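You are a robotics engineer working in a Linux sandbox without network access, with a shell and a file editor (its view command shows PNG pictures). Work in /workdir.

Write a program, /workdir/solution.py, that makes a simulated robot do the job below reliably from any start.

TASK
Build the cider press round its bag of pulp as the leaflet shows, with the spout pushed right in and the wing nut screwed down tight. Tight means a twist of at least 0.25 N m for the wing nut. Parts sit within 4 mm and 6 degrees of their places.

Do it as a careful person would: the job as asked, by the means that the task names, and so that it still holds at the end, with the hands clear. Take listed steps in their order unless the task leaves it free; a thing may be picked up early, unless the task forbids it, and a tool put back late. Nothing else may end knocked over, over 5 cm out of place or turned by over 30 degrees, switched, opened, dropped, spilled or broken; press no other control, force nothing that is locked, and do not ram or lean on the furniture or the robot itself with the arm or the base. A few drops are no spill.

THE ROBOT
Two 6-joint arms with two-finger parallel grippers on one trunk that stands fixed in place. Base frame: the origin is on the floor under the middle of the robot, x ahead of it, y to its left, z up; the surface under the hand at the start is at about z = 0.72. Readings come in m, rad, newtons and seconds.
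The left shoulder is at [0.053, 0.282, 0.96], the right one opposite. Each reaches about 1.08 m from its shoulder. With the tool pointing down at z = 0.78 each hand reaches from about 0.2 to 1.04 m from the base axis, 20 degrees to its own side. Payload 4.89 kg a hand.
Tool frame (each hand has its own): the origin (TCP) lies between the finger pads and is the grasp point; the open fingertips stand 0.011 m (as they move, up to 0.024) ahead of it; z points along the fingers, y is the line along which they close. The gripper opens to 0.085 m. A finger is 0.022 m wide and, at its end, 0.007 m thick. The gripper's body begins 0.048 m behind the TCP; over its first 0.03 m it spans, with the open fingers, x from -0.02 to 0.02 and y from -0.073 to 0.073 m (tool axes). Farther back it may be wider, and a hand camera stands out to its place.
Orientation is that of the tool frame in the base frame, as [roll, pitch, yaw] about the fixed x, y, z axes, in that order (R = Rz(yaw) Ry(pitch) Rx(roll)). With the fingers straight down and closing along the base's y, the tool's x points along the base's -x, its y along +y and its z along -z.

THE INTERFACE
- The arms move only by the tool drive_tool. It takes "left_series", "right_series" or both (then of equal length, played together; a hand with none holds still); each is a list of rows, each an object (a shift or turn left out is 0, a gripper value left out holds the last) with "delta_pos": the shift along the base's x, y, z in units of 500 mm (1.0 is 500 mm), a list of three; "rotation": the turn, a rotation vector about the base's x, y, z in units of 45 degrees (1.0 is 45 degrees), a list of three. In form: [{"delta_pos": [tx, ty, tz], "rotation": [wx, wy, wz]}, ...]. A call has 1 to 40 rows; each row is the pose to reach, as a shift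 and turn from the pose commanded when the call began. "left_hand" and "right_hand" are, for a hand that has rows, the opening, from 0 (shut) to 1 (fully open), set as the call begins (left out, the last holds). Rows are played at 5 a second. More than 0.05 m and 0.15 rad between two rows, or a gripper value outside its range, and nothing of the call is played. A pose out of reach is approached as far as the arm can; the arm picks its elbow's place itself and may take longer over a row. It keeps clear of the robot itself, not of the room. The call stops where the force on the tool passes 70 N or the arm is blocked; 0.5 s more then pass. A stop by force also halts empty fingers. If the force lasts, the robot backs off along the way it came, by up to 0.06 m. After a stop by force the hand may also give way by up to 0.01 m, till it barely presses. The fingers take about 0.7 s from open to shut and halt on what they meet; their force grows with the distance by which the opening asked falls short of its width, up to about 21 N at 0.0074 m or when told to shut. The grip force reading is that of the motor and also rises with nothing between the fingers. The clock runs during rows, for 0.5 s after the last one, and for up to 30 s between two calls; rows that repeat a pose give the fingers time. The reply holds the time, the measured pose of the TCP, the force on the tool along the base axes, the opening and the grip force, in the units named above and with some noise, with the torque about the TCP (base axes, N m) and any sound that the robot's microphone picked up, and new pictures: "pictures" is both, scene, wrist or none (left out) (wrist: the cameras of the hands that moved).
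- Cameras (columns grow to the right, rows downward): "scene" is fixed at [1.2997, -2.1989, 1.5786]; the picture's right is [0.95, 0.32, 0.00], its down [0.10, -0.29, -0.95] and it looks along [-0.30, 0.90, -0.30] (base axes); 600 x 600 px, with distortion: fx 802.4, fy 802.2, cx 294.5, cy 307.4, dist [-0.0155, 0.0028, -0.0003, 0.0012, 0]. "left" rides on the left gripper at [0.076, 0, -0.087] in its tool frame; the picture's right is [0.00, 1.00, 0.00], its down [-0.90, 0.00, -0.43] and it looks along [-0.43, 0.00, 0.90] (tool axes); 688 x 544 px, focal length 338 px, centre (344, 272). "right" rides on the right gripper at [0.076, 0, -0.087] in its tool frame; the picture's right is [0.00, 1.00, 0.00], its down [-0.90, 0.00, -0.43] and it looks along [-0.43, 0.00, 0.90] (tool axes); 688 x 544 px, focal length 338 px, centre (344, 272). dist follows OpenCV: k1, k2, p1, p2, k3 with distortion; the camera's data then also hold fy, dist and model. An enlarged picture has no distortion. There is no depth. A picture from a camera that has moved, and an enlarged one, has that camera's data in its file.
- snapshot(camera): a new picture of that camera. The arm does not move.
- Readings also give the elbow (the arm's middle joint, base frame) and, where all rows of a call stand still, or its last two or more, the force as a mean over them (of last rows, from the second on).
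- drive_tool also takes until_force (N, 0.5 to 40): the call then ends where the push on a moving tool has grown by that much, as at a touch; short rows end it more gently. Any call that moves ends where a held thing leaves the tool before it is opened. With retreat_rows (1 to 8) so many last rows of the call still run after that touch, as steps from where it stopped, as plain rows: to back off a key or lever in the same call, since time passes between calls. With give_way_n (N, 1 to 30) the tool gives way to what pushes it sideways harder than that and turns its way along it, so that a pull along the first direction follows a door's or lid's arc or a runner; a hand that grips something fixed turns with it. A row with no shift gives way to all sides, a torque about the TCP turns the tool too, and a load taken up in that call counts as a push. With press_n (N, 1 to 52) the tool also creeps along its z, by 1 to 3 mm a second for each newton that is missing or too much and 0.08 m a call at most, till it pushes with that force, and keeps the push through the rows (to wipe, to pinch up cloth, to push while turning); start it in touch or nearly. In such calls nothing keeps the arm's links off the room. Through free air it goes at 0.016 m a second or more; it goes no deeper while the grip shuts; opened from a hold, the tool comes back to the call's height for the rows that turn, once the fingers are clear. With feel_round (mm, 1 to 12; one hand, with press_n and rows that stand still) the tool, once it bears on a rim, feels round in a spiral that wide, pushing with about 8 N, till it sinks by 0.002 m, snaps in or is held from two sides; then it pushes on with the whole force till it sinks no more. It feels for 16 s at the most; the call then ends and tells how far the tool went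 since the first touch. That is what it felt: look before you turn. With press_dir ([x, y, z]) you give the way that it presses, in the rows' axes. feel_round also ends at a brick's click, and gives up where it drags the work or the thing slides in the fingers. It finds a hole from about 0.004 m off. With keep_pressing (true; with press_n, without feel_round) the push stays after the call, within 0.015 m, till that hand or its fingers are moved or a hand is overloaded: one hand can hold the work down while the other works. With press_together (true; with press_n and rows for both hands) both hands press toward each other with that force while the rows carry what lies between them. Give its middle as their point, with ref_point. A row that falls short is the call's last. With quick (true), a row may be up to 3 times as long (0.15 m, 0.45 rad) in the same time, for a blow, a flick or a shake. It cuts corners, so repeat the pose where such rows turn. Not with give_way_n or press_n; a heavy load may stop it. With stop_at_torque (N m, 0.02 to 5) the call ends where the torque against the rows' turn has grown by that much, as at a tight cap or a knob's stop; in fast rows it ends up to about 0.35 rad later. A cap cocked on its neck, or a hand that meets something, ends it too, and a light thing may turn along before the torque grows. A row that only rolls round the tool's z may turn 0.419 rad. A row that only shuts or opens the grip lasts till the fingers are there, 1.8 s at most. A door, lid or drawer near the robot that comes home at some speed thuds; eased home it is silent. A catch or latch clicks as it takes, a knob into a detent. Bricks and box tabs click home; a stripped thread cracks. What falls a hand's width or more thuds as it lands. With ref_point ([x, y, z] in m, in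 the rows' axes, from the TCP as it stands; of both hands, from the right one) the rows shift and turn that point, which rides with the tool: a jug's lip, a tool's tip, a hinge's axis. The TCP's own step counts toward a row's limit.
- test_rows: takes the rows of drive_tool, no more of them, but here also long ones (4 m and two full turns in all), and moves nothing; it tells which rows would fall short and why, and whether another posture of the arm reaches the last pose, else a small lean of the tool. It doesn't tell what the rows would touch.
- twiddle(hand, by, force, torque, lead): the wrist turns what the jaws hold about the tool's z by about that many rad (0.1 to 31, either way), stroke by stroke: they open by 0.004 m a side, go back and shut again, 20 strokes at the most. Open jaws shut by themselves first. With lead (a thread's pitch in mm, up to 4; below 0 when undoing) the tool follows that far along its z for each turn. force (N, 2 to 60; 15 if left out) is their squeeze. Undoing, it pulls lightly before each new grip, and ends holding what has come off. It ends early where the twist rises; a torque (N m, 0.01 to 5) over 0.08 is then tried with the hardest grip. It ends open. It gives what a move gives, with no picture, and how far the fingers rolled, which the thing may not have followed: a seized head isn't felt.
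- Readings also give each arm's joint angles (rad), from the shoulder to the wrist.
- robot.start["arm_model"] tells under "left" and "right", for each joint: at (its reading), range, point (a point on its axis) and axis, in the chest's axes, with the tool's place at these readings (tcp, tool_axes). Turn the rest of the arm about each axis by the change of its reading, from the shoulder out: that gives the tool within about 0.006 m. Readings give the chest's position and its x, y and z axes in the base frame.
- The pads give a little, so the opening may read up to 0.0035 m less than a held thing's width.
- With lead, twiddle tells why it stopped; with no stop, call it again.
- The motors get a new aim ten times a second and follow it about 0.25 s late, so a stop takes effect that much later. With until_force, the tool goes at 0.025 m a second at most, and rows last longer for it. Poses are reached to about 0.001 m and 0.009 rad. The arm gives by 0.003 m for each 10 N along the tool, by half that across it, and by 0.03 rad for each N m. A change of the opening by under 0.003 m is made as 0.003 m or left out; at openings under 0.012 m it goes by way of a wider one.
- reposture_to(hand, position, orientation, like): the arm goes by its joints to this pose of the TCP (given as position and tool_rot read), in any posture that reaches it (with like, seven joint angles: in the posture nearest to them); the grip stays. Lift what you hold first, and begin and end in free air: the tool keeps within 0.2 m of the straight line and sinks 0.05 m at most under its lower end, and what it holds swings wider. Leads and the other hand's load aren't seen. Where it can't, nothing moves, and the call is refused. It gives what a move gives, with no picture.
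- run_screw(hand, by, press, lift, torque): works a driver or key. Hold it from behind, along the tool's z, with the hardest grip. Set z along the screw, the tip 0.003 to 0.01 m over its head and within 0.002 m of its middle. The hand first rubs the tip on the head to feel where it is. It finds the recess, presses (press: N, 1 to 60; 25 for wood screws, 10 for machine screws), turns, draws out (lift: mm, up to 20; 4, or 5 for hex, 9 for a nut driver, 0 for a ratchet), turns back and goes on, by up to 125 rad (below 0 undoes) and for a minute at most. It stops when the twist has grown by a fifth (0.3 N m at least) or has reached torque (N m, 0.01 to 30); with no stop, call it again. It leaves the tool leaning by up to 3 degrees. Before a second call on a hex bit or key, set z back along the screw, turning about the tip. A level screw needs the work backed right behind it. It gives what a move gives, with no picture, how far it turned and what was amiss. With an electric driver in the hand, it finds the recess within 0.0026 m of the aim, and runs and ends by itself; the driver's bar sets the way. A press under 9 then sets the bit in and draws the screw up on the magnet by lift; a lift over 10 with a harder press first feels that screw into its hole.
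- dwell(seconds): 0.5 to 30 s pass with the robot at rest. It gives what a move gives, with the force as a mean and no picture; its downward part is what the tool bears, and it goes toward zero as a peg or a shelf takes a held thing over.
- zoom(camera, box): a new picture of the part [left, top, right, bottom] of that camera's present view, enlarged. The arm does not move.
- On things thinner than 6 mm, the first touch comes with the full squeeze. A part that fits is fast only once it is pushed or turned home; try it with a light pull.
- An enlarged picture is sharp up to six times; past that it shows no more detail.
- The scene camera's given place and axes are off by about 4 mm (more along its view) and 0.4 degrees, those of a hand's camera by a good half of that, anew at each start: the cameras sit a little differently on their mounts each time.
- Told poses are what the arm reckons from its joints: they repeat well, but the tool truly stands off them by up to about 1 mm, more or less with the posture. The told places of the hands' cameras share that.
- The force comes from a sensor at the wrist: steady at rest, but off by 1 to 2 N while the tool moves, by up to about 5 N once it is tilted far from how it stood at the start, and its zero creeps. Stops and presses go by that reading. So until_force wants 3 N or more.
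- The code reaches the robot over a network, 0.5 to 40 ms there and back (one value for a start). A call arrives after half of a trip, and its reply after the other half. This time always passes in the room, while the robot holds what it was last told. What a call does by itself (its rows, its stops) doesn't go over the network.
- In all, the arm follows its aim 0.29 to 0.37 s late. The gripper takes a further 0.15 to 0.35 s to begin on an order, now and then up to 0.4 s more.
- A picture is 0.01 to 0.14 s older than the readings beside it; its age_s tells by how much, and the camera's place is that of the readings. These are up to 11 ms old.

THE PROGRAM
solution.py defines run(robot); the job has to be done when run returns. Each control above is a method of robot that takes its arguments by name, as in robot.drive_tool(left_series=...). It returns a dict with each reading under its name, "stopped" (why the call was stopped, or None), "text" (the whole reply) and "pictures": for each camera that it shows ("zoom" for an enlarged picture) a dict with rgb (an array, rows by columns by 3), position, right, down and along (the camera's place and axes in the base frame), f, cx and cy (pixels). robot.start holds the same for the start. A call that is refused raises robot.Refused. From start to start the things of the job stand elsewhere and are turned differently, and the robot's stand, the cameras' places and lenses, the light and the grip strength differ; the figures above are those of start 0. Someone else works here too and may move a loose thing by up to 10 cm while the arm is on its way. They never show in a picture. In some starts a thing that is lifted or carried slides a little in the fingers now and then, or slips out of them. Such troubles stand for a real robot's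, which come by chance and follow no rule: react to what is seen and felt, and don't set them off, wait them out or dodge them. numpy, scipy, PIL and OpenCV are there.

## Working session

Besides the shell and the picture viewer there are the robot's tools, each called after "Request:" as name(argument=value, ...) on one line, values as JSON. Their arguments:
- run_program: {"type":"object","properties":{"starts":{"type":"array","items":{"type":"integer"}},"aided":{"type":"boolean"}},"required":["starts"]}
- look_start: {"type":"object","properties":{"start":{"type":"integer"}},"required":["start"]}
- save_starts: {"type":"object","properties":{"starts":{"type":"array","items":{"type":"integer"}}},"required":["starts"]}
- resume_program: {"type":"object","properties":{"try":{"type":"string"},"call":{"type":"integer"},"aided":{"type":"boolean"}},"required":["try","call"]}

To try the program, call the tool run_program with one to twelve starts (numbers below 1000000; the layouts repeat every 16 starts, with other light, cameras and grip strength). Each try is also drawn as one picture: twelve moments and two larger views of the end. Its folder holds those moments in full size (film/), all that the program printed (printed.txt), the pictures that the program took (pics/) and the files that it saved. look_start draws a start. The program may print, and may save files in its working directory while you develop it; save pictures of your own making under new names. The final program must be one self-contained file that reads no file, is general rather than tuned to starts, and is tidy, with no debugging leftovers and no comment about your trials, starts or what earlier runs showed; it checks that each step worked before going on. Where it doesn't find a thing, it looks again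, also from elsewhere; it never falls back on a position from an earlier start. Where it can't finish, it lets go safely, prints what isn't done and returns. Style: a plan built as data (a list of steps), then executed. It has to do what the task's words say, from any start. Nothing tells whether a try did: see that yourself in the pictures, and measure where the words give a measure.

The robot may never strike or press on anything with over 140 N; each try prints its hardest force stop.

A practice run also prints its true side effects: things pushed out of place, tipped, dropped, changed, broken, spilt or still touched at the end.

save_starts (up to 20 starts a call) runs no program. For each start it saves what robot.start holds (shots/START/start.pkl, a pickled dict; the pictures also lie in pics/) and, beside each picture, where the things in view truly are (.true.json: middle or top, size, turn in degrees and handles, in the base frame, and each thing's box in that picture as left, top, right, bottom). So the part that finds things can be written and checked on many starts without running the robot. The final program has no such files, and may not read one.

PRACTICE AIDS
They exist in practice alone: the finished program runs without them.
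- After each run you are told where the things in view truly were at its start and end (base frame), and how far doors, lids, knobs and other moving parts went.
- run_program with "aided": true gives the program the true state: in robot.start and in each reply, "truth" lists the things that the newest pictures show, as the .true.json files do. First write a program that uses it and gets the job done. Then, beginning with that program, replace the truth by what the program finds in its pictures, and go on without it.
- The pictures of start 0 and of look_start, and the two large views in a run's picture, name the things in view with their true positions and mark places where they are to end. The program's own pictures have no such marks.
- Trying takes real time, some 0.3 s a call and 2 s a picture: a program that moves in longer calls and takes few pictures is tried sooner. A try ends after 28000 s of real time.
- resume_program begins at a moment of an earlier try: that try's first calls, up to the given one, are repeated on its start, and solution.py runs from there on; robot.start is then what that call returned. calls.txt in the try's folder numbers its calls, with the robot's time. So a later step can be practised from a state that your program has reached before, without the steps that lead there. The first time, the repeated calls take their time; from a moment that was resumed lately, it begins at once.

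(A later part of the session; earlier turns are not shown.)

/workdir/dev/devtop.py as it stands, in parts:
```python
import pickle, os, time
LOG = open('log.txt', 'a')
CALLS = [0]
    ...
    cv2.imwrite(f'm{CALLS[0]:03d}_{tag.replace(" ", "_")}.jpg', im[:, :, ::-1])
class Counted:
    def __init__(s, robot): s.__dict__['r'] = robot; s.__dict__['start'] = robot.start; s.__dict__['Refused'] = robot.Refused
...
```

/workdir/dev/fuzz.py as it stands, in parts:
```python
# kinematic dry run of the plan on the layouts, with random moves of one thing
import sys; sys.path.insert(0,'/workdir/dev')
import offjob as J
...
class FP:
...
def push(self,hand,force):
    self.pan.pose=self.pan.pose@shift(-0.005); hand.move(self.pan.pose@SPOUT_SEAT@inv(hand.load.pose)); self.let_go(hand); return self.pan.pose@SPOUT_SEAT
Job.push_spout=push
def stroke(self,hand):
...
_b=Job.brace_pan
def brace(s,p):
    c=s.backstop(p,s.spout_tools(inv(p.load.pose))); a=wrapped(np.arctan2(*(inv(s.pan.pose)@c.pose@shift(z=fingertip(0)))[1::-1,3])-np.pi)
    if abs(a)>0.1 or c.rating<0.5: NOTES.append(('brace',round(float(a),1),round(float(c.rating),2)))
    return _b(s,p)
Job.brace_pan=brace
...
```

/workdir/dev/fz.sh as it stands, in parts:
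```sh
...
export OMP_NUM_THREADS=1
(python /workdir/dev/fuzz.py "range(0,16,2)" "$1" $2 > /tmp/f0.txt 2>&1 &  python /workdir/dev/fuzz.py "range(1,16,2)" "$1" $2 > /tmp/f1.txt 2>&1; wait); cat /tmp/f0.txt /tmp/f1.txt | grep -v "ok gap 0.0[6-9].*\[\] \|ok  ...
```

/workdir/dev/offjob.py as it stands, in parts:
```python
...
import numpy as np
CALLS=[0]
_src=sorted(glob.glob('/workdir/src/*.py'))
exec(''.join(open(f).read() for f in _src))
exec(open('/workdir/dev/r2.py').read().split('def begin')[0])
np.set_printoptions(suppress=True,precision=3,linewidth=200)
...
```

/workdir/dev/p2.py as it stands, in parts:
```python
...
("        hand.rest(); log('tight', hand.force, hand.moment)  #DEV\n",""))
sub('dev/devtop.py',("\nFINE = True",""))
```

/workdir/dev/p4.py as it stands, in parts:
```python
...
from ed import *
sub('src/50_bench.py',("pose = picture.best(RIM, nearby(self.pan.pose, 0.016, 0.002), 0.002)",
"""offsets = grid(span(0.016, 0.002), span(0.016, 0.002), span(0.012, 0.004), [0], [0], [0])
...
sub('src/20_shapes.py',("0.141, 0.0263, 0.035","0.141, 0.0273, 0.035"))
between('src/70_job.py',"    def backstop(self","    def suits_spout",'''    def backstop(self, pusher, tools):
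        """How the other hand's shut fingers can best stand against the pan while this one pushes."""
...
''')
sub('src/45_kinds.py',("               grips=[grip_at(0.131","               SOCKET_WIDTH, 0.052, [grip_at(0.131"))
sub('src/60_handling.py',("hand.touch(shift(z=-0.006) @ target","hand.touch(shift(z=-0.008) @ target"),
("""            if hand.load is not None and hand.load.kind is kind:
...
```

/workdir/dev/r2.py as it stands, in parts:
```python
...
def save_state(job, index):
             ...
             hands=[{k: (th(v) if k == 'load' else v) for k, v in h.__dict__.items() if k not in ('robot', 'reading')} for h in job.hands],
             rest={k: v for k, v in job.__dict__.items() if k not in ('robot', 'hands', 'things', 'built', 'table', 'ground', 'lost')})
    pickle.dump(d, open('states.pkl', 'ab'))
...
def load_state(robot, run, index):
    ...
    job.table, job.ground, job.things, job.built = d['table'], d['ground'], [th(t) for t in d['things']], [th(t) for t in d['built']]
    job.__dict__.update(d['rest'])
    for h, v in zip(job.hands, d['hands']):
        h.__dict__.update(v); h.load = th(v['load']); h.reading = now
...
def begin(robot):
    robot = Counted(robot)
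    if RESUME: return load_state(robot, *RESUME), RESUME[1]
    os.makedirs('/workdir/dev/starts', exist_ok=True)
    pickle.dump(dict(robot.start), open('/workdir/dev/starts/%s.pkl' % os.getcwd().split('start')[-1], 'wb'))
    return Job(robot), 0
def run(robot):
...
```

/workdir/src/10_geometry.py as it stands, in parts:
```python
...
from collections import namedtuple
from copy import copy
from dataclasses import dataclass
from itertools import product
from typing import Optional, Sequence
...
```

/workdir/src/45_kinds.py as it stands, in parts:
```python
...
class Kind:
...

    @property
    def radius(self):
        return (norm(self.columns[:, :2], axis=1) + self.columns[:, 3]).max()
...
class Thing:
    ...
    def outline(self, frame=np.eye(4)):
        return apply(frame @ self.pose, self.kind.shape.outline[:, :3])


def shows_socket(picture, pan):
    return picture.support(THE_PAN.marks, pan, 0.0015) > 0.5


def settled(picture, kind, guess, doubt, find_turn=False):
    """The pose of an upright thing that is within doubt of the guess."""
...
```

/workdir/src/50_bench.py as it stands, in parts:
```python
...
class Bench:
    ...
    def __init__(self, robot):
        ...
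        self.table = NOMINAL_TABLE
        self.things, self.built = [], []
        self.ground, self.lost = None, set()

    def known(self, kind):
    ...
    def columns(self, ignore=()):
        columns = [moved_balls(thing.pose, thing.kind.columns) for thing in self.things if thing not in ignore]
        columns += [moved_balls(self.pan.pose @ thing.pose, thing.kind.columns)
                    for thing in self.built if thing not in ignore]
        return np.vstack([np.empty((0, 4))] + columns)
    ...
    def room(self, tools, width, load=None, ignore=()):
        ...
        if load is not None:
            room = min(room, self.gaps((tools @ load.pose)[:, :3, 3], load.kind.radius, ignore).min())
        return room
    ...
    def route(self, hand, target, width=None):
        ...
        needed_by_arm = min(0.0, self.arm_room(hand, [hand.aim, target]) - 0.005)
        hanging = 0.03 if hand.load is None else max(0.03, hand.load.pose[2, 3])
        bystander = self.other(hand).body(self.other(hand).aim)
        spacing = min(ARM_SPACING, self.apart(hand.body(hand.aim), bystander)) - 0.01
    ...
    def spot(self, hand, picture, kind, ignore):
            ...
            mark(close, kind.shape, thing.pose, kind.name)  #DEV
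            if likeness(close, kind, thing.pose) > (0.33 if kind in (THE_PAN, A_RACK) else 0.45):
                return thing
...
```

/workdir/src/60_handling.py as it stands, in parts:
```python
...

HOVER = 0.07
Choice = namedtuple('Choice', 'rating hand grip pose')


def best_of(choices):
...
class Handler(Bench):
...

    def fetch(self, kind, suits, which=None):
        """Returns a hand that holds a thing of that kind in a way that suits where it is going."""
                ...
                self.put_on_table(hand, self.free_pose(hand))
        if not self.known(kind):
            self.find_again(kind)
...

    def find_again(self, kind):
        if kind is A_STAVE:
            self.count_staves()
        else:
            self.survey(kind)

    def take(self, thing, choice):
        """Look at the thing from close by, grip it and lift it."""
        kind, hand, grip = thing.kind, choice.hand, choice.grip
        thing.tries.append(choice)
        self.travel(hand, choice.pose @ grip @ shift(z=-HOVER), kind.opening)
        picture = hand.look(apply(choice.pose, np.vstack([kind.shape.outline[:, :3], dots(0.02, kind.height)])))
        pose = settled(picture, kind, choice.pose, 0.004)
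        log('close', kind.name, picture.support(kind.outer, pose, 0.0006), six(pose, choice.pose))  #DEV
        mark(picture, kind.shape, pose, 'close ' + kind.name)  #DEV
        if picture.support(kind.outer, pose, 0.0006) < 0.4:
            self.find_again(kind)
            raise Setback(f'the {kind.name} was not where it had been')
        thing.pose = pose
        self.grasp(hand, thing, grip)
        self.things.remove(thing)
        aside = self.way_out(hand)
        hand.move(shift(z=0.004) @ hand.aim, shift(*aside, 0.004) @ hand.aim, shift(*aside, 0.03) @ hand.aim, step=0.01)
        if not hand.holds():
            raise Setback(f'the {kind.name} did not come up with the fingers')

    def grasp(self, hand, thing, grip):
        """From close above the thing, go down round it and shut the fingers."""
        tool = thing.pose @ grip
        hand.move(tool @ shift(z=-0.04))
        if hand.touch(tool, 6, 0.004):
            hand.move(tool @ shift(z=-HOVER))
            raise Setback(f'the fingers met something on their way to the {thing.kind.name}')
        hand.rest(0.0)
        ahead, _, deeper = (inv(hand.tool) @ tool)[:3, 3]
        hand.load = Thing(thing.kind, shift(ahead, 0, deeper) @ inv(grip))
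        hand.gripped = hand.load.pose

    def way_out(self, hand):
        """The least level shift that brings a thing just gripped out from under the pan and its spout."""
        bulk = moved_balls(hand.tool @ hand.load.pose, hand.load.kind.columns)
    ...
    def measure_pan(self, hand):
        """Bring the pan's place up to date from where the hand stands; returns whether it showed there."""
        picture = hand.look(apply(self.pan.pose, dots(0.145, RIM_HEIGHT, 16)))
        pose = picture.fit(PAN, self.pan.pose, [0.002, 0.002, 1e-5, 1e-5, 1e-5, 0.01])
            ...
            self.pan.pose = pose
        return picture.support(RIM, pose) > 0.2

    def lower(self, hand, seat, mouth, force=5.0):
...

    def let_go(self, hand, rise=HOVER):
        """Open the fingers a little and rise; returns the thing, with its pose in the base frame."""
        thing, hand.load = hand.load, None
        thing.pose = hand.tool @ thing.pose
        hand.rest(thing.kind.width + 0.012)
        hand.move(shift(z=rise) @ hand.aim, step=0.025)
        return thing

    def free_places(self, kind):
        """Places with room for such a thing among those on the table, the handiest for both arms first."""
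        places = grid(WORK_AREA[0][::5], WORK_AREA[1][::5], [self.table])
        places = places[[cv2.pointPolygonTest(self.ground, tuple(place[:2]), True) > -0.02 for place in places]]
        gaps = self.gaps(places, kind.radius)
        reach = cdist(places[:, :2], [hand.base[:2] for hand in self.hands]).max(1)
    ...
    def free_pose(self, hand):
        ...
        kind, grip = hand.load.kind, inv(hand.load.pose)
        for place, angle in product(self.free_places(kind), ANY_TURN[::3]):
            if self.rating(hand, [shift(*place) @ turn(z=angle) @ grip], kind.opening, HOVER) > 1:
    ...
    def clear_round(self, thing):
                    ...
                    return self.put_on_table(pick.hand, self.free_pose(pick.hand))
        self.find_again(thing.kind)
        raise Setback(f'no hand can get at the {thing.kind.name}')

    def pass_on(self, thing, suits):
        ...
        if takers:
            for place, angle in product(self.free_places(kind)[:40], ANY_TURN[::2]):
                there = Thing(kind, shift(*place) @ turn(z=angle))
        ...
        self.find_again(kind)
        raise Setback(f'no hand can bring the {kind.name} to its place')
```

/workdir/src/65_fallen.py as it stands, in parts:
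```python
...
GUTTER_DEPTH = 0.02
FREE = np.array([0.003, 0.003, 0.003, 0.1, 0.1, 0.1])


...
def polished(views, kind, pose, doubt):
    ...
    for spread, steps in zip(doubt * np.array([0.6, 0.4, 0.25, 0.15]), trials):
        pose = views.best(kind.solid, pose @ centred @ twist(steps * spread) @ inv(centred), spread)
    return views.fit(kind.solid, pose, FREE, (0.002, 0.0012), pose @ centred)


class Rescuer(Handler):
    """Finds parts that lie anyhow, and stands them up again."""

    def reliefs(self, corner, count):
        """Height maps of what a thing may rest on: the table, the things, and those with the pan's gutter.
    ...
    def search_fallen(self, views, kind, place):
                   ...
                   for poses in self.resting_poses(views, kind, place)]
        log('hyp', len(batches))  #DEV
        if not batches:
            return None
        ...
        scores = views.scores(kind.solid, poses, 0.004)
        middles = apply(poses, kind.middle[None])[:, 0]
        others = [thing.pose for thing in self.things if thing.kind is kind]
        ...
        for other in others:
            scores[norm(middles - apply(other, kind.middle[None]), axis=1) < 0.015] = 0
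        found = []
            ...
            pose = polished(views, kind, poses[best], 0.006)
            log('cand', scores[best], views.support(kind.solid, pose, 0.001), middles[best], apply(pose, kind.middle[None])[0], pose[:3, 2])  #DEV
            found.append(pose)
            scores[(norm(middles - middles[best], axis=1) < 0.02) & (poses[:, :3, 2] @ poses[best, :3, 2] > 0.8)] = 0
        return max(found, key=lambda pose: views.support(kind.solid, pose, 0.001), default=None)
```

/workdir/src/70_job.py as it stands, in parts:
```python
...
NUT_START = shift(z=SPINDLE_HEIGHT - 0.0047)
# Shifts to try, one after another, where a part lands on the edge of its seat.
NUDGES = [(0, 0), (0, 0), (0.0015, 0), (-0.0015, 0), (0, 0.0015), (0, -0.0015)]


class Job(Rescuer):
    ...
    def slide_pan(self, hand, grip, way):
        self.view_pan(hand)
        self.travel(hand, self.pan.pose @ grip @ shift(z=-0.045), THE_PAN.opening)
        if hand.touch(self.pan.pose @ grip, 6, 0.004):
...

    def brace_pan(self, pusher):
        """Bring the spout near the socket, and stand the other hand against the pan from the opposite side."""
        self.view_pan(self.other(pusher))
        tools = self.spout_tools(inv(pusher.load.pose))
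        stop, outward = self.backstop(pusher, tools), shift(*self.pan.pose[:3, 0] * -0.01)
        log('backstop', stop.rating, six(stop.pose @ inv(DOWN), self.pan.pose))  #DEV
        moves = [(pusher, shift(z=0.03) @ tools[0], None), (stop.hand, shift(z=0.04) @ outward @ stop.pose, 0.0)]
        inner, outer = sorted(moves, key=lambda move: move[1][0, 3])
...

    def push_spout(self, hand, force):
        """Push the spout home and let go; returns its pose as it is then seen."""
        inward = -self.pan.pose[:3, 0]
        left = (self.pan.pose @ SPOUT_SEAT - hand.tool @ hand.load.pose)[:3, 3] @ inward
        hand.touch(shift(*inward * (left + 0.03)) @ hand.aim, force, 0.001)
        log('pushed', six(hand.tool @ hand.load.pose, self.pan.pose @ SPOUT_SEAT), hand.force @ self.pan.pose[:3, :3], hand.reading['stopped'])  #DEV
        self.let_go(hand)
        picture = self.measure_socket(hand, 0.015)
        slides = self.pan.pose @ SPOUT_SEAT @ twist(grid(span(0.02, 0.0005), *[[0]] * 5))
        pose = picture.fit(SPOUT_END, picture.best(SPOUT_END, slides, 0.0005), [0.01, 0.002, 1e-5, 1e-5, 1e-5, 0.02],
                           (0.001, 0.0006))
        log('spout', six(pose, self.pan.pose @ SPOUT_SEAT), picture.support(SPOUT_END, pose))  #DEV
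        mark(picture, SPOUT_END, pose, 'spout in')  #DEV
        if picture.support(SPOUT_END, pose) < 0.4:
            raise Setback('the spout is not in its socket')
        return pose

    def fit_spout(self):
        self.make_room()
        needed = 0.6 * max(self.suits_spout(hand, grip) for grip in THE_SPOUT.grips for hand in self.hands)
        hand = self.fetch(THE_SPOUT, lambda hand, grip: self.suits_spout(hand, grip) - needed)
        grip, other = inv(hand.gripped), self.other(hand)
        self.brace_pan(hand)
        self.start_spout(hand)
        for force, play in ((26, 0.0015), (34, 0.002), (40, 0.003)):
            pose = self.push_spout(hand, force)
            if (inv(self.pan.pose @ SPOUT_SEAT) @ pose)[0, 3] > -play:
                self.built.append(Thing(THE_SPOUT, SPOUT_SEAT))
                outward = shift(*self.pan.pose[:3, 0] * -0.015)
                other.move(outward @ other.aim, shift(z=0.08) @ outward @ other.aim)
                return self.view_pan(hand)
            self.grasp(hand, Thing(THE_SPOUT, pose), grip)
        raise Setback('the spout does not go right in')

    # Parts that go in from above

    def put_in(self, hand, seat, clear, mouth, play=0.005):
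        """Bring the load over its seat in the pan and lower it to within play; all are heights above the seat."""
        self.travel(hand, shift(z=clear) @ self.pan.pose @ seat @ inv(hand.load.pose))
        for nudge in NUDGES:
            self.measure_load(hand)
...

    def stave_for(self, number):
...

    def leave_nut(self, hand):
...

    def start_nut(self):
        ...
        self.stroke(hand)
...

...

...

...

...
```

```bash
cd /workdir && python - <<'E'
import sys; sys.path.insert(0,'/workdir/dev')
from ed import *
sub('src/10_geometry.py',("from dataclasses import dataclass\n","from dataclasses import dataclass, replace\n"))
sub('src/45_kinds.py',('''        return apply(frame @ self.pose, self.kind.shape.outline[:, :3])
''','''        return apply(frame @ self.pose, self.kind.shape.outline[:, :3])

    def underside(self, frames):
        """The middles and the radius of level discs that cover it from below, in each of the frames."""
        if self.kind.shape.solid:
            return apply(frames @ self.pose, self.kind.columns[:, :3]).reshape(-1, 3), 0.002
        return (frames @ self.pose)[:, :3, 3], self.kind.radius
'''))
sub('src/50_bench.py',
 ('''        self.things, self.built = [], []
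        self.ground, self.lost = None, set()
''','''        self.things, self.built, self.fallen = [], [], []
        self.ground = self.last_seen = None
'''),
 ('''    @property
    def pan(self):''','''    def missing(self, kind):
        """Whether a part of that kind is neither on the table, nor in a hand, nor built in."""
        present = self.things + self.built + [hand.load for hand in self.hands if hand.load is not None]
        return sum(thing.kind is kind for thing in present) < (POCKET_COUNT if kind is A_STAVE else 1)

    @property
    def pan(self):'''),
 ("        columns = [moved_balls(thing.pose, thing.kind.columns) for thing in self.things if thing not in ignore]\n",
  "        columns = [moved_balls(thing.pose, thing.kind.columns)\n                   for thing in self.things + self.fallen if thing not in ignore]\n"),
 ("self.gaps((tools @ load.pose)[:, :3, 3], load.kind.radius, ignore).min())","self.gaps(*load.underside(tools), ignore).min())"),
 ("        hanging = 0.03 if hand.load is None else max(0.03, hand.load.pose[2, 3])\n","        hanging = 0.03 if hand.load is None else max(0.03, target[2, 3] - hand.load.outline(target)[:, 2].min(),\n                                                     hand.load.pose[2, 3])\n"),
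 ("> (0.33 if kind in (THE_PAN, A_RACK) else 0.45):","> {THE_PAN: 0.33, A_RACK: 0.33, THE_SPOUT: 0.7}.get(kind, 0.45):"))
sub('src/60_handling.py',
 ('''HOVER = 0.07
''','''HOVER = 0.07
# Shifts to try, one after another, where a part lands on the edge of its seat.
NUDGES = [(0, 0), (0, 0), (0.0015, 0), (-0.0015, 0), (0, 0.0015), (0, -0.0015)]
'''),
 ('''    def find_again(self, kind):
        if kind is A_STAVE:
            self.count_staves()
        else:
            self.survey(kind)

''',''),
 ('''        thing.tries.append(choice)
''','''        thing.tries.append(choice)
        self.last_seen = thing.pose[:3, 3]
'''),
 ('''            self.find_again(kind)
            raise Setback(f'the {kind.name} was not where it had been')
''','''            self.things.remove(thing)
            raise Setback(f'the {kind.name} was not where it had been')
'''),
 ('''        self.things.remove(thing)
        aside = self.way_out(hand)
        hand.move(shift(z=0.004) @ hand.aim, shift(*aside, 0.004) @ hand.aim, shift(*aside, 0.03) @ hand.aim, step=0.01)
        if not hand.holds():
            raise Setback(f'the {kind.name} did not come up with the fingers')
''','''        self.things.remove(thing)
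        self.lift(hand)

    def lift(self, hand):
        """Bring a thing just gripped off the table."""
        aside = self.way_out(hand)
        hand.move(shift(z=0.004) @ hand.aim, shift(*aside, 0.004) @ hand.aim, shift(*aside, 0.03) @ hand.aim, step=0.01)
        if not hand.holds():
            raise Setback(f'the {hand.load.kind.name} did not come up with the fingers')
'''),
 ('''        """Bring the pan's place up to date from where the hand stands; returns whether it showed there."""
''','''        """Bring the pan's place up to date from where the hand stands, unless the hoop hides it."""
'''),
 ('''        return picture.support(RIM, pose) > 0.2
''','''        elif not any(thing.kind is THE_HOOP for thing in self.built):
            raise Setback('the pan is not where it was')
'''),
 ('''    def let_go(self''','''    def put_in(self, hand, holder, seat, clear, mouth, play=0.005):
        """Bring the load over its seat in the holder and lower it to within play; all are heights above the seat."""
        self.travel(hand, shift(z=clear) @ holder.pose @ seat @ inv(hand.load.pose))
        for nudge in NUDGES:
            self.measure_load(hand)
            if holder is self.pan and hand.load.kind is not THE_PLATE:
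                self.measure_pan(hand)
            place = holder.pose @ seat @ shift(*nudge)
            hand.move(shift(z=clear) @ place @ inv(hand.load.pose))
            if abs(self.lower(hand, place, mouth)) < play:
                return
            hand.move(shift(z=clear) @ place @ inv(hand.load.pose), step=0.02)
        raise Setback(f'the {hand.load.kind.name} does not go into its place')

    def let_go(self'''),
 ('''        thing.pose = hand.tool @ thing.pose
''','''        thing.pose = hand.tool @ thing.pose
        self.last_seen = thing.pose[:3, 3]
'''),
 ('''    def free_places(self, kind):
        """Places with room for such a thing among those on the table, the handiest for both arms first."""''',
  '''    def free_places(self, radius):
        """Places with room for a thing of that radius among those on the table, the handiest for both arms first."""'''),
 ("        gaps = self.gaps(places, kind.radius)","        gaps = self.gaps(places, radius)"),
 ("product(self.free_places(kind), ANY","product(self.free_places(kind.radius), ANY"),
 ("self.free_places(kind)[:40]","self.free_places(kind.radius)[:40]"),
 ("        self.find_again(thing.kind)\n        raise Setback(f'no hand can get at","        self.things.remove(thing)\n        self.last_seen = thing.pose[:3, 3]\n        raise Setback(f'no hand can get at"),
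 ("        self.find_again(kind)\n        raise Setback(f'no hand can bring","        raise Setback(f'no hand can bring"))
# fetch moves to the rescuer, which can find things again
s=open('src/60_handling.py').read(); i=s.index('    def fetch('); j=s.index('    def take('); fetch=s[i:j]; open('src/60_handling.py','w').write(s[:i]+s[j:])
fetch=fetch.replace("if not self.known(kind):","if self.missing(kind):")
sub('src/65_fallen.py',
 ('''FREE = np.array([0.003, 0.003, 0.003, 0.1, 0.1, 0.1])
''','''SEARCH_PLACES = [(0.55, -0.15), (0.55, -0.52), (0.55, 0.22), (0.75, -0.33), (0.75, 0.05)]
MOST_LEAN = 1.1
FREE = np.array([0.003, 0.003, 0.003, 0.1, 0.1, 0.1])


def across_ring(width, height):
    return [(shift(z=height) @ turn(z=angle), width) for angle in ANY_TURN[:12]]


def across_wall(radius, height):
    return [(turn(z=angle) @ shift(radius, 0, height / 2) @ turn(x=np.pi / 2), height) for angle in ANY_TURN[::2]]


# Where the fingers can close on a fallen part: a frame whose y runs from pad to pad, and the width there.
PINCHES = {
    A_STAVE: [(shift(z=height) @ turn(z=angle), width) for height in (0.108, 0.08)
              for angle, width in ((0, STAVE_WIDTH), (np.pi / 2, STAVE_THICKNESS))],
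    THE_SPOUT: [(shift(0.005, 0, 0.007), SPOUT_WIDTH), (shift(z=0.004) @ turn(z=np.pi / 2), SPOUT_LENGTH),
                (shift(0.008, 0, 0.007) @ turn(x=np.pi / 2), SPOUT_HEIGHT)],
    THE_HOOP: [(turn(z=angle) @ shift(TAB_RADIUS, 0, 0.03) @ turn(z=np.pi / 2), 0.004) for angle in (0, np.pi)]
    + across_wall(0.079, HOOP_HEIGHT),
    THE_PLATE: across_ring(0.046, 0.025) + across_wall(0.055, 0.014),
    THE_BLOCK: across_ring(0.054, BLOCK_HEIGHT / 2) + across_wall(0.018, BLOCK_HEIGHT),
    THE_WASHER: across_ring(0.042, WASHER_HEIGHT / 2) + across_wall(0.014, WASHER_HEIGHT),
    THE_NUT: across_ring(0.036, NUT_HEIGHT / 2) + across_wall(0.008, NUT_HEIGHT),
}


def lean(pose):
    """The angle between a pose's z and straight down."""
    return np.arccos(np.clip(-pose[2, 2], -1, 1))


def as_fallen(kind, width):
    """The kind as it is seen and held when it lies anyhow, with that width between the fingers."""
    points = kind.solid.outline[::3, :3]
    return replace(kind, shape=kind.solid, held=None, columns=np.c_[points, np.full(len(points), 0.002)],
                   width=width, opening=min(width + 0.018, FULL_OPENING))


def fallen_grips(kind, pose, table):
    """The ways to grip a thing that lies at that pose: each a penalty, the thing as it is then held, and the grip."""
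    ends = [pose, pose @ shift(z=kind.height) @ turn(x=np.pi)] if kind.reversible else [pose]
    for end, (frame, width) in product(ends, PINCHES[kind]):
        thing = Thing(as_fallen(kind, width), end)
        fingers = np.vstack([gripper_balls(opening) for opening in (width + 0.005, thing.kind.opening)])
        tips = grid([-0.011, 0.011], [-width / 2 - 0.007, width / 2 + 0.007], [fingertip(width)])
        for angle, roll in product(ANY_TURN, (0, np.pi)):
            aimed = frame @ turn(y=angle) @ turn(z=roll)
            rising = (end @ aimed)[2]
            for depth in (0.008, 0.003) if lean(end @ aimed) < MOST_LEAN else ():
                grip = aimed @ shift(z=(depth - 0.011 * abs(rising[0])) / -rising[2] - fingertip(width))
                balls = moved_balls(end @ grip, fingers)
                if (apply(end @ grip, tips)[:, 2].min() > table + 0.0005 and (balls[:, 2] - balls[:, 3]).min() > table
                        and (cdist(balls[:, :3], thing.outline()) - balls[:, 3:]).min() > 0):
                    yield lean(end @ aimed) + 40 * (0.008 - depth), thing, grip
'''),
 ('''        pose = views.best(kind.solid, pose @ centred @ twist(steps * spread) @ inv(centred), spread)
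''','''        pose = views.best(kind.solid, pose @ centred @ twist(steps * spread) @ inv(centred), spread)
        pose = views.best(kind.solid, turned_copies(pose, 0.05), spread)
'''),
 ('''    """Finds parts that lie anyhow, and stands them up again."""
''','''    """Finds parts that lie anyhow, and stands them up again."""

'''+fetch+'''    def find_again(self, kind):
        """Find a missing part, and stand it up again if it has fallen."""
        for attempt in range(4):
            self.fallen = []
            if kind is A_STAVE:
                self.count_staves()
            elif attempt == 0:
                with suppress(Setback):
                    self.survey(kind)
            if not self.missing(kind):
                return
            pose = self.find_fallen(kind)
            if kind.reversible and pose[2, 2] < 0:
                pose = pose @ shift(z=kind.height) @ turn(x=np.pi)
            if kind is not A_STAVE and pose[2, 2] > np.cos(0.1) and pose[2, 3] < self.table + 0.004:
                return self.things.append(Thing(kind, shift(*pose[:2, 3], self.table) @ turn(z=heading(pose))))
            self.set_up(self.pick_up(kind, pose))
        raise Setback(f'the {kind.name} could not be stood up again')

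    def look_round(self, place, points=None):
        """Views of a place from four sides, enlarged to the points if any are given."""
        pictures = []
        hands = sorted((hand for hand in self.hands if hand.load is None), key=lambda hand: norm(hand.base - place))
        for side in (-2.3, -0.8, 0.8, 2.3):
            for hand in hands:
                view = self.viewpoint(hand, place, 0.33, side, 0.3 * np.cos(side), 0.3 * np.sin(side))
                if view is not None and self.rating(hand, [view], FULL_OPENING, 0.0) > 0:
                    self.travel(hand, view, FULL_OPENING)
                    pictures.append(hand.look(points))
                    break
        return Views(pictures) if len(pictures) > 1 else None

    def find_fallen(self, kind):
        """The pose of a thing that lies anyhow, looked for first where it was last seen."""
        enough = 0.35 if kind is THE_HOOP else 0.55
        for x, y in [self.last_seen[:2], *SEARCH_PLACES]:
            place = np.array([x, y, self.table + 0.05])
            views = self.look_round(place)
            pose = views and self.search_fallen(views, kind, place)
            dump(self, kind, place, views, pose)  #DEV
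            if pose is None or views.support(kind.solid, pose, 0.001) < 0.7 * enough:
                continue
            middle = apply(pose, kind.middle)
            self.fallen = [Thing(as_fallen(kind, 0.0), pose)]
            views = self.look_round(middle, middle + 1.3 * (self.fallen[0].outline() - middle)) or views
            pose, self.fallen = polished(views, kind, pose, 0.004), []
            log('NOTE fallen', kind.name, views.support(kind.solid, pose, 0.001), apply(pose, kind.middle), pose[:3, 2], pose[:3, 0])  #DEV
            dump(self, kind, None, views, pose)  #DEV
            if views.support(kind.solid, pose, 0.001) > enough:
                return pose
        raise Setback(f'the {kind.name} could not be found')
'''),
 ("apply(poses, kind.middle[None])[:, 0]","apply(poses, kind.middle)"),("apply(other, kind.middle[None])","apply(other, kind.middle)"),
 ("            log('cand', scores[best], views.support(kind.solid, pose, 0.001), middles[best], apply(pose, kind.middle[None])[0], pose[:3, 2])  #DEV\n","            CANDS.append((scores[best], views.support(kind.solid, pose, 0.001), pose))  #DEV\n"),
 ("        log('hyp', len(batches))  #DEV\n",""),
 ('''default=None)

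''','''default=None)

    def rest_for(self, hand, kind, grip, tipped):
        """A rack (or None for the table) and a pose in it, for a thing held by that grip and tipped by so much."""
        if kind.solid is SOLID_STAVE and not tipped:
            slots = [(rack, rack.pose @ shift(x, y, RACK_FLOOR)) for rack in self.known(A_RACK) for x, y in RACK_SLOTS]
            rests = [(rack, slot @ turn(z=angle)) for rack, slot in slots for angle in kind.turns
                     if self.gaps(slot[None, :3, 3] + (0, 0, RACK_HEIGHT), ignore=[rack])[0] > 0.02]
        else:
            axis = np.cross(grip[:3, 2], (0, 0, -1))
            stance = turn(*axis * tipped / max(norm(axis), 1e-6)) @ shift(*-kind.middle)
            stance = shift(z=-apply(stance, kind.solid.outline[:, :3])[:, 2].min()) @ stance
            rests = [(None, shift(*place) @ turn(z=angle) @ stance)
                     for place in self.free_places(kind.size)[:24:6] for angle in ANY_TURN[::3]]
        ratings = [self.rating(hand, [pose @ grip], kind.opening, HOVER, self.fallen)
                   if moved_balls(pose @ grip, gripper_balls(kind.opening))[:, 2:].dot((1, -1)).min() > self.table - 0.005
                   else -1 for _, pose in rests]
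        return rests[np.argmax(ratings)] if max(ratings, default=-1) > 0.3 else None

    @staticmethod
    def tippings(kind, grip):
        """How far from upright a thing held by that grip can be set down, the least first."""
        angles = (0.0, np.pi / 2) if kind.solid is SOLID_STAVE else np.arange(0, 1.7, 0.2)
        return [angle for angle in angles if abs(lean(grip) - angle) < MOST_LEAN]

    def pick_up(self, kind, pose):
        """Take up a fallen thing by the grip that lets it be set down most nearly upright; returns the hand."""
        self.fallen = [Thing(as_fallen(kind, 0.0), pose)]
        ways = [(penalty + 4 * tipped + 0.8 * abs(lean(grip) - tipped), thing, grip, tipped)
                for penalty, thing, grip in fallen_grips(kind, pose, self.table) for tipped in self.tippings(kind, grip)]
        hands = [hand for hand in self.hands if hand.load is None]
        for (_, thing, grip, tipped), hand in product(sorted(ways, key=lambda way: way[0]), hands):
            tools = [thing.pose @ grip, thing.pose @ grip @ shift(z=-HOVER)]
            if (not any(norm(difference(tools[0], tried)) < 0.1 for tried in self.fumbles)
                    and self.rating(hand, tools, thing.kind.opening, 0.04, self.fallen) > 0.2
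                    and self.rest_for(hand, thing.kind, grip, tipped)):
                break
        else:
            raise Setback(f'no hand can get at the fallen {kind.name}')
        log('NOTE pick', hand.side, thing.kind.width, tipped, lean(tools[0]), lean(grip), grip[:3, 3])  #DEV
        self.fumbles.append(tools[0])
        self.travel(hand, tools[1], thing.kind.opening)
        self.grasp(hand, thing, grip)
        self.fallen, self.last_seen = [], hand.tool[:3, 3]
        if hand.load.outline(hand.tool)[:, 2].max() < self.table + 0.04:
            self.lift(hand)
        rises = (shift(z=rise) @ hand.aim for rise in np.arange(0.01, 0.2, 0.02))
        clear = next((tool for tool in rises if self.room([tool], hand.width, hand.load) > 0.012), hand.aim)
        if hand.touch(hand.raised(clear, 0.0), 12, 0.005):
            self.let_go(hand)
            raise Setback(f'the {kind.name} is caught')
        if not hand.holds():
            raise Setback(f'the {kind.name} did not come up with the fingers')
        return hand

    def set_up(self, hand):
        """Set a fallen thing down again as nearly upright as may be: a stave in a rack, all else on the table."""
        kind, grip = hand.load.kind, inv(hand.load.pose)
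        rests = (self.rest_for(hand, kind, grip, tipped) for tipped in self.tippings(kind, grip))
        rack, pose = next(filter(None, rests), (None, None))
        if pose is None:
            raise Setback(f'there is no free place for the {kind.name}')
        log('NOTE rest', rack is not None, six(pose))  #DEV
        if rack is None:
            self.travel(hand, shift(z=0.04) @ pose @ grip)
            hand.touch(shift(z=-0.02) @ pose @ grip, 4)
        else:
            self.put_in(hand, rack, inv(rack.pose) @ pose, RACK_HEIGHT + 0.012, RACK_HEIGHT - RACK_FLOOR)
        self.let_go(hand)

'''))
sub('src/10_geometry.py',("from copy import copy\n","from contextlib import suppress\nfrom copy import copy\n"))
sub('src/50_bench.py',("self.things, self.built, self.fallen = [], [], []","self.things, self.built, self.fallen, self.fumbles = [], [], [], []"))
sub('src/70_job.py',('''# Shifts to try, one after another, where a part lands on the edge of its seat.
NUDGES = [(0, 0), (0, 0), (0.0015, 0), (-0.0015, 0), (0, 0.0015), (0, -0.0015)]
''',''),
 ('''    def brace_pan(self, pusher):
        """Bring the spout near the socket, and stand the other hand against the pan from the opposite side."""
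        self.view_pan(self.other(pusher))
        tools = self.spout_tools(inv(pusher.load.pose))
''','''    def brace_pan(self, pusher, grip):
        """Bring one hand near the socket, and stand the other against the pan from the opposite side."""
        self.view_pan(self.other(pusher))
        tools = self.spout_tools(grip)
'''),
 ("shift(z=0.03) @ tools[0], None), (stop.hand","shift(z=0.03) @ tools[0], None if pusher.load else THE_SPOUT.opening),\n                 (stop.hand"),
 ("self.put_in(hand, inv(self.pan.pose) @ top,","self.put_in(hand, self.pan, inv(self.pan.pose) @ top,"))
between('src/70_job.py','    def push_spout(','    def stave_for(','''    def push_spout(self, hand, force):
        """Push the spout home and let go."""
        inward = -self.pan.pose[:3, 0]
        left = (self.pan.pose @ SPOUT_SEAT - hand.tool @ hand.load.pose)[:3, 3] @ inward
        hand.touch(shift(*inward * (left + 0.03)) @ hand.aim, force, 0.001)
        log('pushed', six(hand.tool @ hand.load.pose, self.pan.pose @ SPOUT_SEAT), hand.force @ self.pan.pose[:3, :3], hand.reading['stopped'])  #DEV
        self.let_go(hand)

    def spout_in_socket(self, hand):
        """The spout's pose in the pan's frame as seen by a hand above the socket, or None if it is not there."""
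        picture = self.measure_socket(hand, 0.015)
        slides = self.pan.pose @ SPOUT_SEAT @ twist(grid(span(0.024, 0.0005), *[[0]] * 5))
        pose = picture.fit(SPOUT_END, picture.best(SPOUT_END, slides, 0.0005), [0.01, 0.002, 1e-5, 1e-5, 1e-5, 0.02],
                           (0.001, 0.0006))
        log('spout', six(pose, self.pan.pose @ SPOUT_SEAT), picture.support(SPOUT_END, pose, 0.0006))  #DEV
        mark(picture, SPOUT_END, pose, 'spout in')  #DEV
        return inv(self.pan.pose) @ pose if picture.support(SPOUT_END, pose, 0.0006) > 0.4 else None

    def spout_choices(self):
        return [Choice(self.suits_spout(hand, grip), hand, grip, None) for grip in THE_SPOUT.grips for hand in self.hands]

    def fit_spout(self):
        pose = None
        if self.missing(THE_SPOUT) and norm(self.last_seen - (self.pan.pose @ SPOUT_SEAT)[:3, 3]) < 0.06:
            _, hand, grip, _ = best_of(self.spout_choices())
            self.travel(hand, shift(z=HOVER) @ self.pan.pose @ SPOUT_SEAT @ grip, THE_SPOUT.opening)
            pose = self.spout_in_socket(hand)
        if pose is None:
            if self.missing(THE_SPOUT):
                self.find_again(THE_SPOUT)
            self.make_room()
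            needed = 0.6 * best_of(self.spout_choices()).rating
            hand = self.fetch(THE_SPOUT, lambda hand, grip: self.suits_spout(hand, grip) - needed)
            grip = inv(hand.gripped)
        self.brace_pan(hand, grip)
        if pose is None:
            self.start_spout(hand)
        for force, play in ((26, 0.0015), (34, 0.002), (40, 0.003)):
            if hand.load is None:
                self.grasp(hand, Thing(THE_SPOUT, self.pan.pose @ pose), grip)
            self.push_spout(hand, force)
            pose = self.spout_in_socket(hand)
            if pose is None:
                break
            if (inv(SPOUT_SEAT) @ pose)[0, 3] > -play:
                self.built.append(Thing(THE_SPOUT, SPOUT_SEAT))
                other, outward = self.other(hand), shift(*self.pan.pose[:3, 0] * -0.015)
                other.move(outward @ other.aim, shift(z=0.08) @ outward @ other.aim)
                return
        raise Setback('the spout is not right in its socket')

    def measure_pan_afresh(self):
        self.view_pan(self.nearest_hand(self.pan.pose[:3, 3]))

    # Parts that go in from above

    def build_in(self, kind, seat, clear, mouth, which=None):
        """Fetch a part, set it on its seat from above and see that it sits there."""
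        def placing(hand, grip):
            return self.best_turn(hand, kind, self.pan.pose @ seat, grip, kind.width + 0.012, clear)

        if self.missing(kind) and self.sits(self.nearest_hand(self.pan.pose[:3, 3]), kind, seat):
            return
        hand = self.fetch(kind, lambda hand, grip: placing(hand, grip).rating, which)
        seat = inv(self.pan.pose) @ placing(hand, inv(hand.load.pose)).pose
        self.put_in(hand, self.pan, seat, clear, mouth)
        self.let_go(hand, max(HOVER, mouth))
        if not self.sits(hand, kind, seat):
            raise Setback(f'the {kind.name} is not in its place')

    def sits(self, hand, kind, seat):
        """Whether the hand's camera shows a part in that seat; if so, it counts as built in."""
        place = self.pan.pose @ seat
        picture = hand.look(apply(place, np.vstack([kind.shape.outline[:, :3], dots(0.02, kind.height)])))
        pose = picture.best(kind.outer, nearby(place, 0.006, 0.001), 0.001)
        if kind.marks is not None:
            pose = picture.best(kind.marks, turned_copies(pose, 0.02, np.pi / 2), 0.001)
        pose = picture.fit(kind.shape, pose, [0.01, 0.01, 0.002, 1e-4, 1e-4, 0.1])
        log('confirm', kind.name, picture.support(kind.outer, pose, 0.0006), six(pose, place))  #DEV
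        mark(picture, kind.shape, pose, 'set ' + kind.name)  #DEV
        error = difference(pose, place)
        if (picture.support(kind.outer, pose, 0.0006) < 0.45 or norm(error[:3]) > 0.004
                or kind is THE_HOOP and abs(error[5]) > 0.09):
            return False
        self.built.append(Thing(kind, inv(self.pan.pose) @ pose if kind is THE_NUT else seat))
        return True

''')
sub('src/70_job.py',
 ('''    def start_nut(self):
''','''    def start_nut(self):
        if self.missing(THE_NUT) and self.sits(self.nearest_hand(self.pan.pose[:3, 3]), THE_NUT, NUT_START):
            return
'''),
 ("        self.confirm(hand, THE_NUT, self.leave_nut(hand))\n","        if not self.sits(hand, THE_NUT, self.leave_nut(hand)):\n            raise Setback('the wing nut is not on the spindle')\n"),
 ("    Step('push the spout into its socket', Job.fit_spout),\n","    Step('push the spout into its socket', Job.fit_spout),\n    Step('see where the pan now stands', Job.measure_pan_afresh),\n"),
 ('''                self.view_pan(hand)
                raise Setback('the wing nut is not where it was left')''','''                raise Setback('the wing nut is not where it was left')'''),
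 ("        except (Setback, job.robot.Refused) as setback:\n","        except Exception as setback:    # Whatever it was, the hands must not be left as they are.\n"),
 ("            log('SETBACK', setback)  #DEV\n","            log('SETBACK', setback, '' if isinstance(setback, Setback) else 'CRASH ' + traceback.format_exc())  #DEV\n"))
between('src/70_job.py','    def recover(','    def withdraw(','''    def recover(self):
        """After a setback, lift the hands off whatever they touch, and look at the pan again."""
        for hand in self.hands:
            if hand.load is not None and not hand.holds():
                hand.load, self.last_seen = None, hand.tool[:3, 3]
            elif hand.load is not None and hand.load.kind is THE_NUT and self.on_spindle(hand):
                self.built = [thing for thing in self.built if thing.kind is not THE_NUT]
                self.built.append(Thing(THE_NUT, self.leave_nut(hand)))
            hand.move(hand.raised(hand.aim, min(hand.aim[2, 3] + 0.04, self.table + 0.4)), step=0.02)
            if hand.load is not None and hand.load.kind.shape.solid:
                self.set_up(hand)
        if self.known(THE_PAN):
            self.measure_pan_afresh()

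''')
sub('src/70_job.py',('''    def leave_nut(''','''    def on_spindle(self, hand):
        x, y, z = (inv(self.pan.pose) @ hand.tool @ hand.load.pose)[:3, 3]
        return np.hypot(x, y) < 0.01 and z < NUT_START[2, 3] + 0.002

    def leave_nut('''),
 ('''        if self.missing(THE_NUT) and self.sits(self.nearest_hand(self.pan.pose[:3, 3]), THE_NUT, NUT_START):
''','''        if self.built[-1].kind is THE_NUT or (self.missing(THE_NUT) and self.sits(
                self.nearest_hand(self.pan.pose[:3, 3]), THE_NUT, NUT_START)):
'''))
sub('dev/devtop.py',("import pickle, os, time\n","import pickle, os, time, traceback\nCANDS = []\n"),
 ("class Counted:",'''def dump(job, kind, place, views, pose):
    if views is None: return
    log('cands', ' '.join('%.2f/%.2f' % c[:2] for c in CANDS)); CANDS.clear()
    pickle.dump(dict(kind=kind.name, at=place, pose=pose, views=[(p.call, p.camera, p.tint) for p in views.pictures], table=job.table,
        things=[(t.kind.name, t.pose) for t in job.things], built=[(t.kind.name, t.pose) for t in job.built]), open(f'views{CALLS[0]}.pkl', 'wb'))
    if place is None:
        ims = []
        for p in views.pictures:
            im = np.clip(p.image, 0, 255).astype(np.uint8)
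            for u in p.project(apply(pose, kind.solid.outline[p.facing(kind.solid, pose), :3])):
                if abs(u).max() < 2000: cv2.circle(im, (int(u[0] * 16), int(u[1] * 16)), 30, (255, 0, 255), -1, cv2.LINE_AA, 4)
            ims.append(cv2.resize(im, (344, 272), interpolation=cv2.INTER_AREA))
        cv2.imwrite(f'm{CALLS[0]:03d}_fallen.jpg', np.vstack([np.hstack((ims + ims)[k:k + 2]) for k in (0, 2)])[:, :, ::-1])
class Counted:'''))
sub('dev/offjob.py',("CALLS=[0]\n","CALLS=[0]; CANDS=[]\n"))
sub('dev/r2.py',("('robot', 'hands', 'things', 'built', 'table', 'ground', 'lost')","('robot', 'hands', 'things', 'built', 'table', 'ground', 'fallen')"),
 ("    job.__dict__.update(d['rest'])\n","    job.__dict__.update(d['rest']); job.old = 'last_seen' not in d['rest']\n"),
 ("    if RESUME: return load_state(robot, *RESUME), RESUME[1]\n","    if RESUME:\n        job = load_state(robot, *RESUME)\n        return job, RESUME[1] + (job.old and RESUME[1] > 5)\n"))
sub('dev/fuzz.py',("self.let_go(hand); return self.pan.pose@SPOUT_SEAT\n","self.let_go(hand)\nJob.spout_in_socket=lambda s,h:SPOUT_SEAT\n"),
 ("def brace(s,p):","def brace(s,p,g):"),("return _b(s,p)","return _b(s,p,g)"))
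E
dev/fz.sh "[0]"
```

```text
2 0 None None ok gap 0.111 [['NOTE room', 1.0158884331802807, 'left', [0.0, 0.0, 0.0, 0.0, 0.0, 150.0]]] 17s
4 0 None None ok gap 0.076 [['brace', -0.2, 0.89]] 16s
5 0 None None ok gap 0.089 [['relay', 'spout']] 17s
7 0 None None ok gap 0.075 [['relay', 'spout']] 24s
15 0 None None ok gap 0.083 [['NOTE room', 0.9676958797651597, 'right', [0.0, 0.0, 0.0, 0.0, 0.0, -150.0]], ['relay', 'wing nut']] 11s
16
```

```bash
cd /workdir && ls && ls src dev && wc -l src/*.py && cat src/10_geometry.py
```

```text
dev
pics
runs
shots
solution.py
src
start0
dev:
a1.py
a2.py
a3.py
a4.py
bak
base0.py
build.py
d1.py
d1a.py
d2.py
d3.py
devtop.py
e1.py
e2.py
e3.py
e4.py
e5.py
ed.py
fuzz.py
fz.sh
g1.py
g2.py
g3.py
h1.py
h2.py
h3.py
k1.py
l1.py
l2.py
lay.py
leaf.pkl
meas.py
mont.py
o1.py
o2.py
o3.py
off.py
offjob.py
p1.py
p2.py
p3.py
p4.py
pan0.pkl
pos.pkl
prof.pkl
r1.py
r2.py
resume.py
show.py
st.py
starts
sum.py
t1.py
t2.py
t3.py
t4.py
t5.py
v1.pkl
v1.py
v1_0.pkl
v1_1.pkl
v1b.py
v2.py
x1.py
x2.py
x3.py

src:
10_geometry.py
20_shapes.py
30_vision.py
40_hand.py
45_kinds.py
50_bench.py
60_handling.py
65_fallen.py
70_job.py
    90 src/10_geometry.py
   189 src/20_shapes.py
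   228 src/30_vision.py
   214 src/40_hand.py
   174 src/45_kinds.py
   258 src/50_bench.py
   213 src/60_handling.py
   292 src/65_fallen.py
   396 src/70_job.py
  2054 total
"""Build the cider press round its bag of pulp, in the order of the leaflet.

Parts are found by fitting their outlines to pictures from the hand cameras. Each part is measured
again in the fingers, set in place under a force guard and checked before the next step begins.
Poses are 4 x 4 matrices and lengths are in metres. A part's frame has its origin under its middle.
"""
from collections import namedtuple
from contextlib import suppress
from copy import copy
from dataclasses import dataclass, replace
from itertools import product
from typing import Optional, Sequence

import cv2
import numpy as np
from numpy.linalg import inv, norm
from scipy.ndimage import median_filter
from scipy.optimize import least_squares, linear_sum_assignment
from scipy.spatial.distance import cdist
from scipy.spatial.transform import Rotation


class Setback(Exception):
    """A step went wrong in a way that another attempt may put right."""


# ---------------------------------------------------------------------------------------------
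# Poses
# ---------------------------------------------------------------------------------------------

def pose_of(rotation, position):
    pose = np.eye(4)
    pose[:3, :3], pose[:3, 3] = rotation, position
    return pose


def shift(x=0.0, y=0.0, z=0.0):
    return pose_of(np.eye(3), (x, y, z))


def turn(x=0.0, y=0.0, z=0.0):
    return twist([0, 0, 0, x, y, z])


def twist(step):
    """The pose, or poses, of a shift and a rotation vector given as six numbers."""
    step = np.asarray(step, float)
    poses = np.zeros(step.shape[:-1] + (4, 4))
    poses[..., :3, :3] = Rotation.from_rotvec(step[..., 3:]).as_matrix()
    poses[..., :3, 3], poses[..., 3, 3] = step[..., :3], 1
    return poses


def difference(target, origin):
    """The shift and the rotation vector, along the base axes, that lead from origin to target."""
    rotation = Rotation.from_matrix(target[:3, :3] @ origin[:3, :3].T)
    return np.concatenate([target[:3, 3] - origin[:3, 3], rotation.as_rotvec()])


def displaced(origin, step):
    return pose_of(twist(step)[:3, :3] @ origin[:3, :3], origin[:3, 3] + step[:3])


def apply(pose, points):
    """The points as moved by a pose, or by each of several poses."""
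    moved = np.tensordot(np.moveaxis(pose[..., :3, :], -2, 0), np.insert(points, 3, 1, axis=-1), (-1, -1))
    return np.moveaxis(moved, 0, -1)


def heading(pose):
    return np.arctan2(pose[1, 0], pose[0, 0])


def wrapped(angle):
    return (angle + np.pi) % (2 * np.pi) - np.pi


def grid(*axes):
    """All combinations of the given values, one to a row."""
    return np.stack(np.meshgrid(*axes, indexing='ij'), -1).reshape(-1, len(axes))


def span(half, step):
    count = int(round(half / step))
    return np.arange(-count, count + 1) * step


DOWN = np.diag([-1.0, 1.0, -1.0, 1.0])
```

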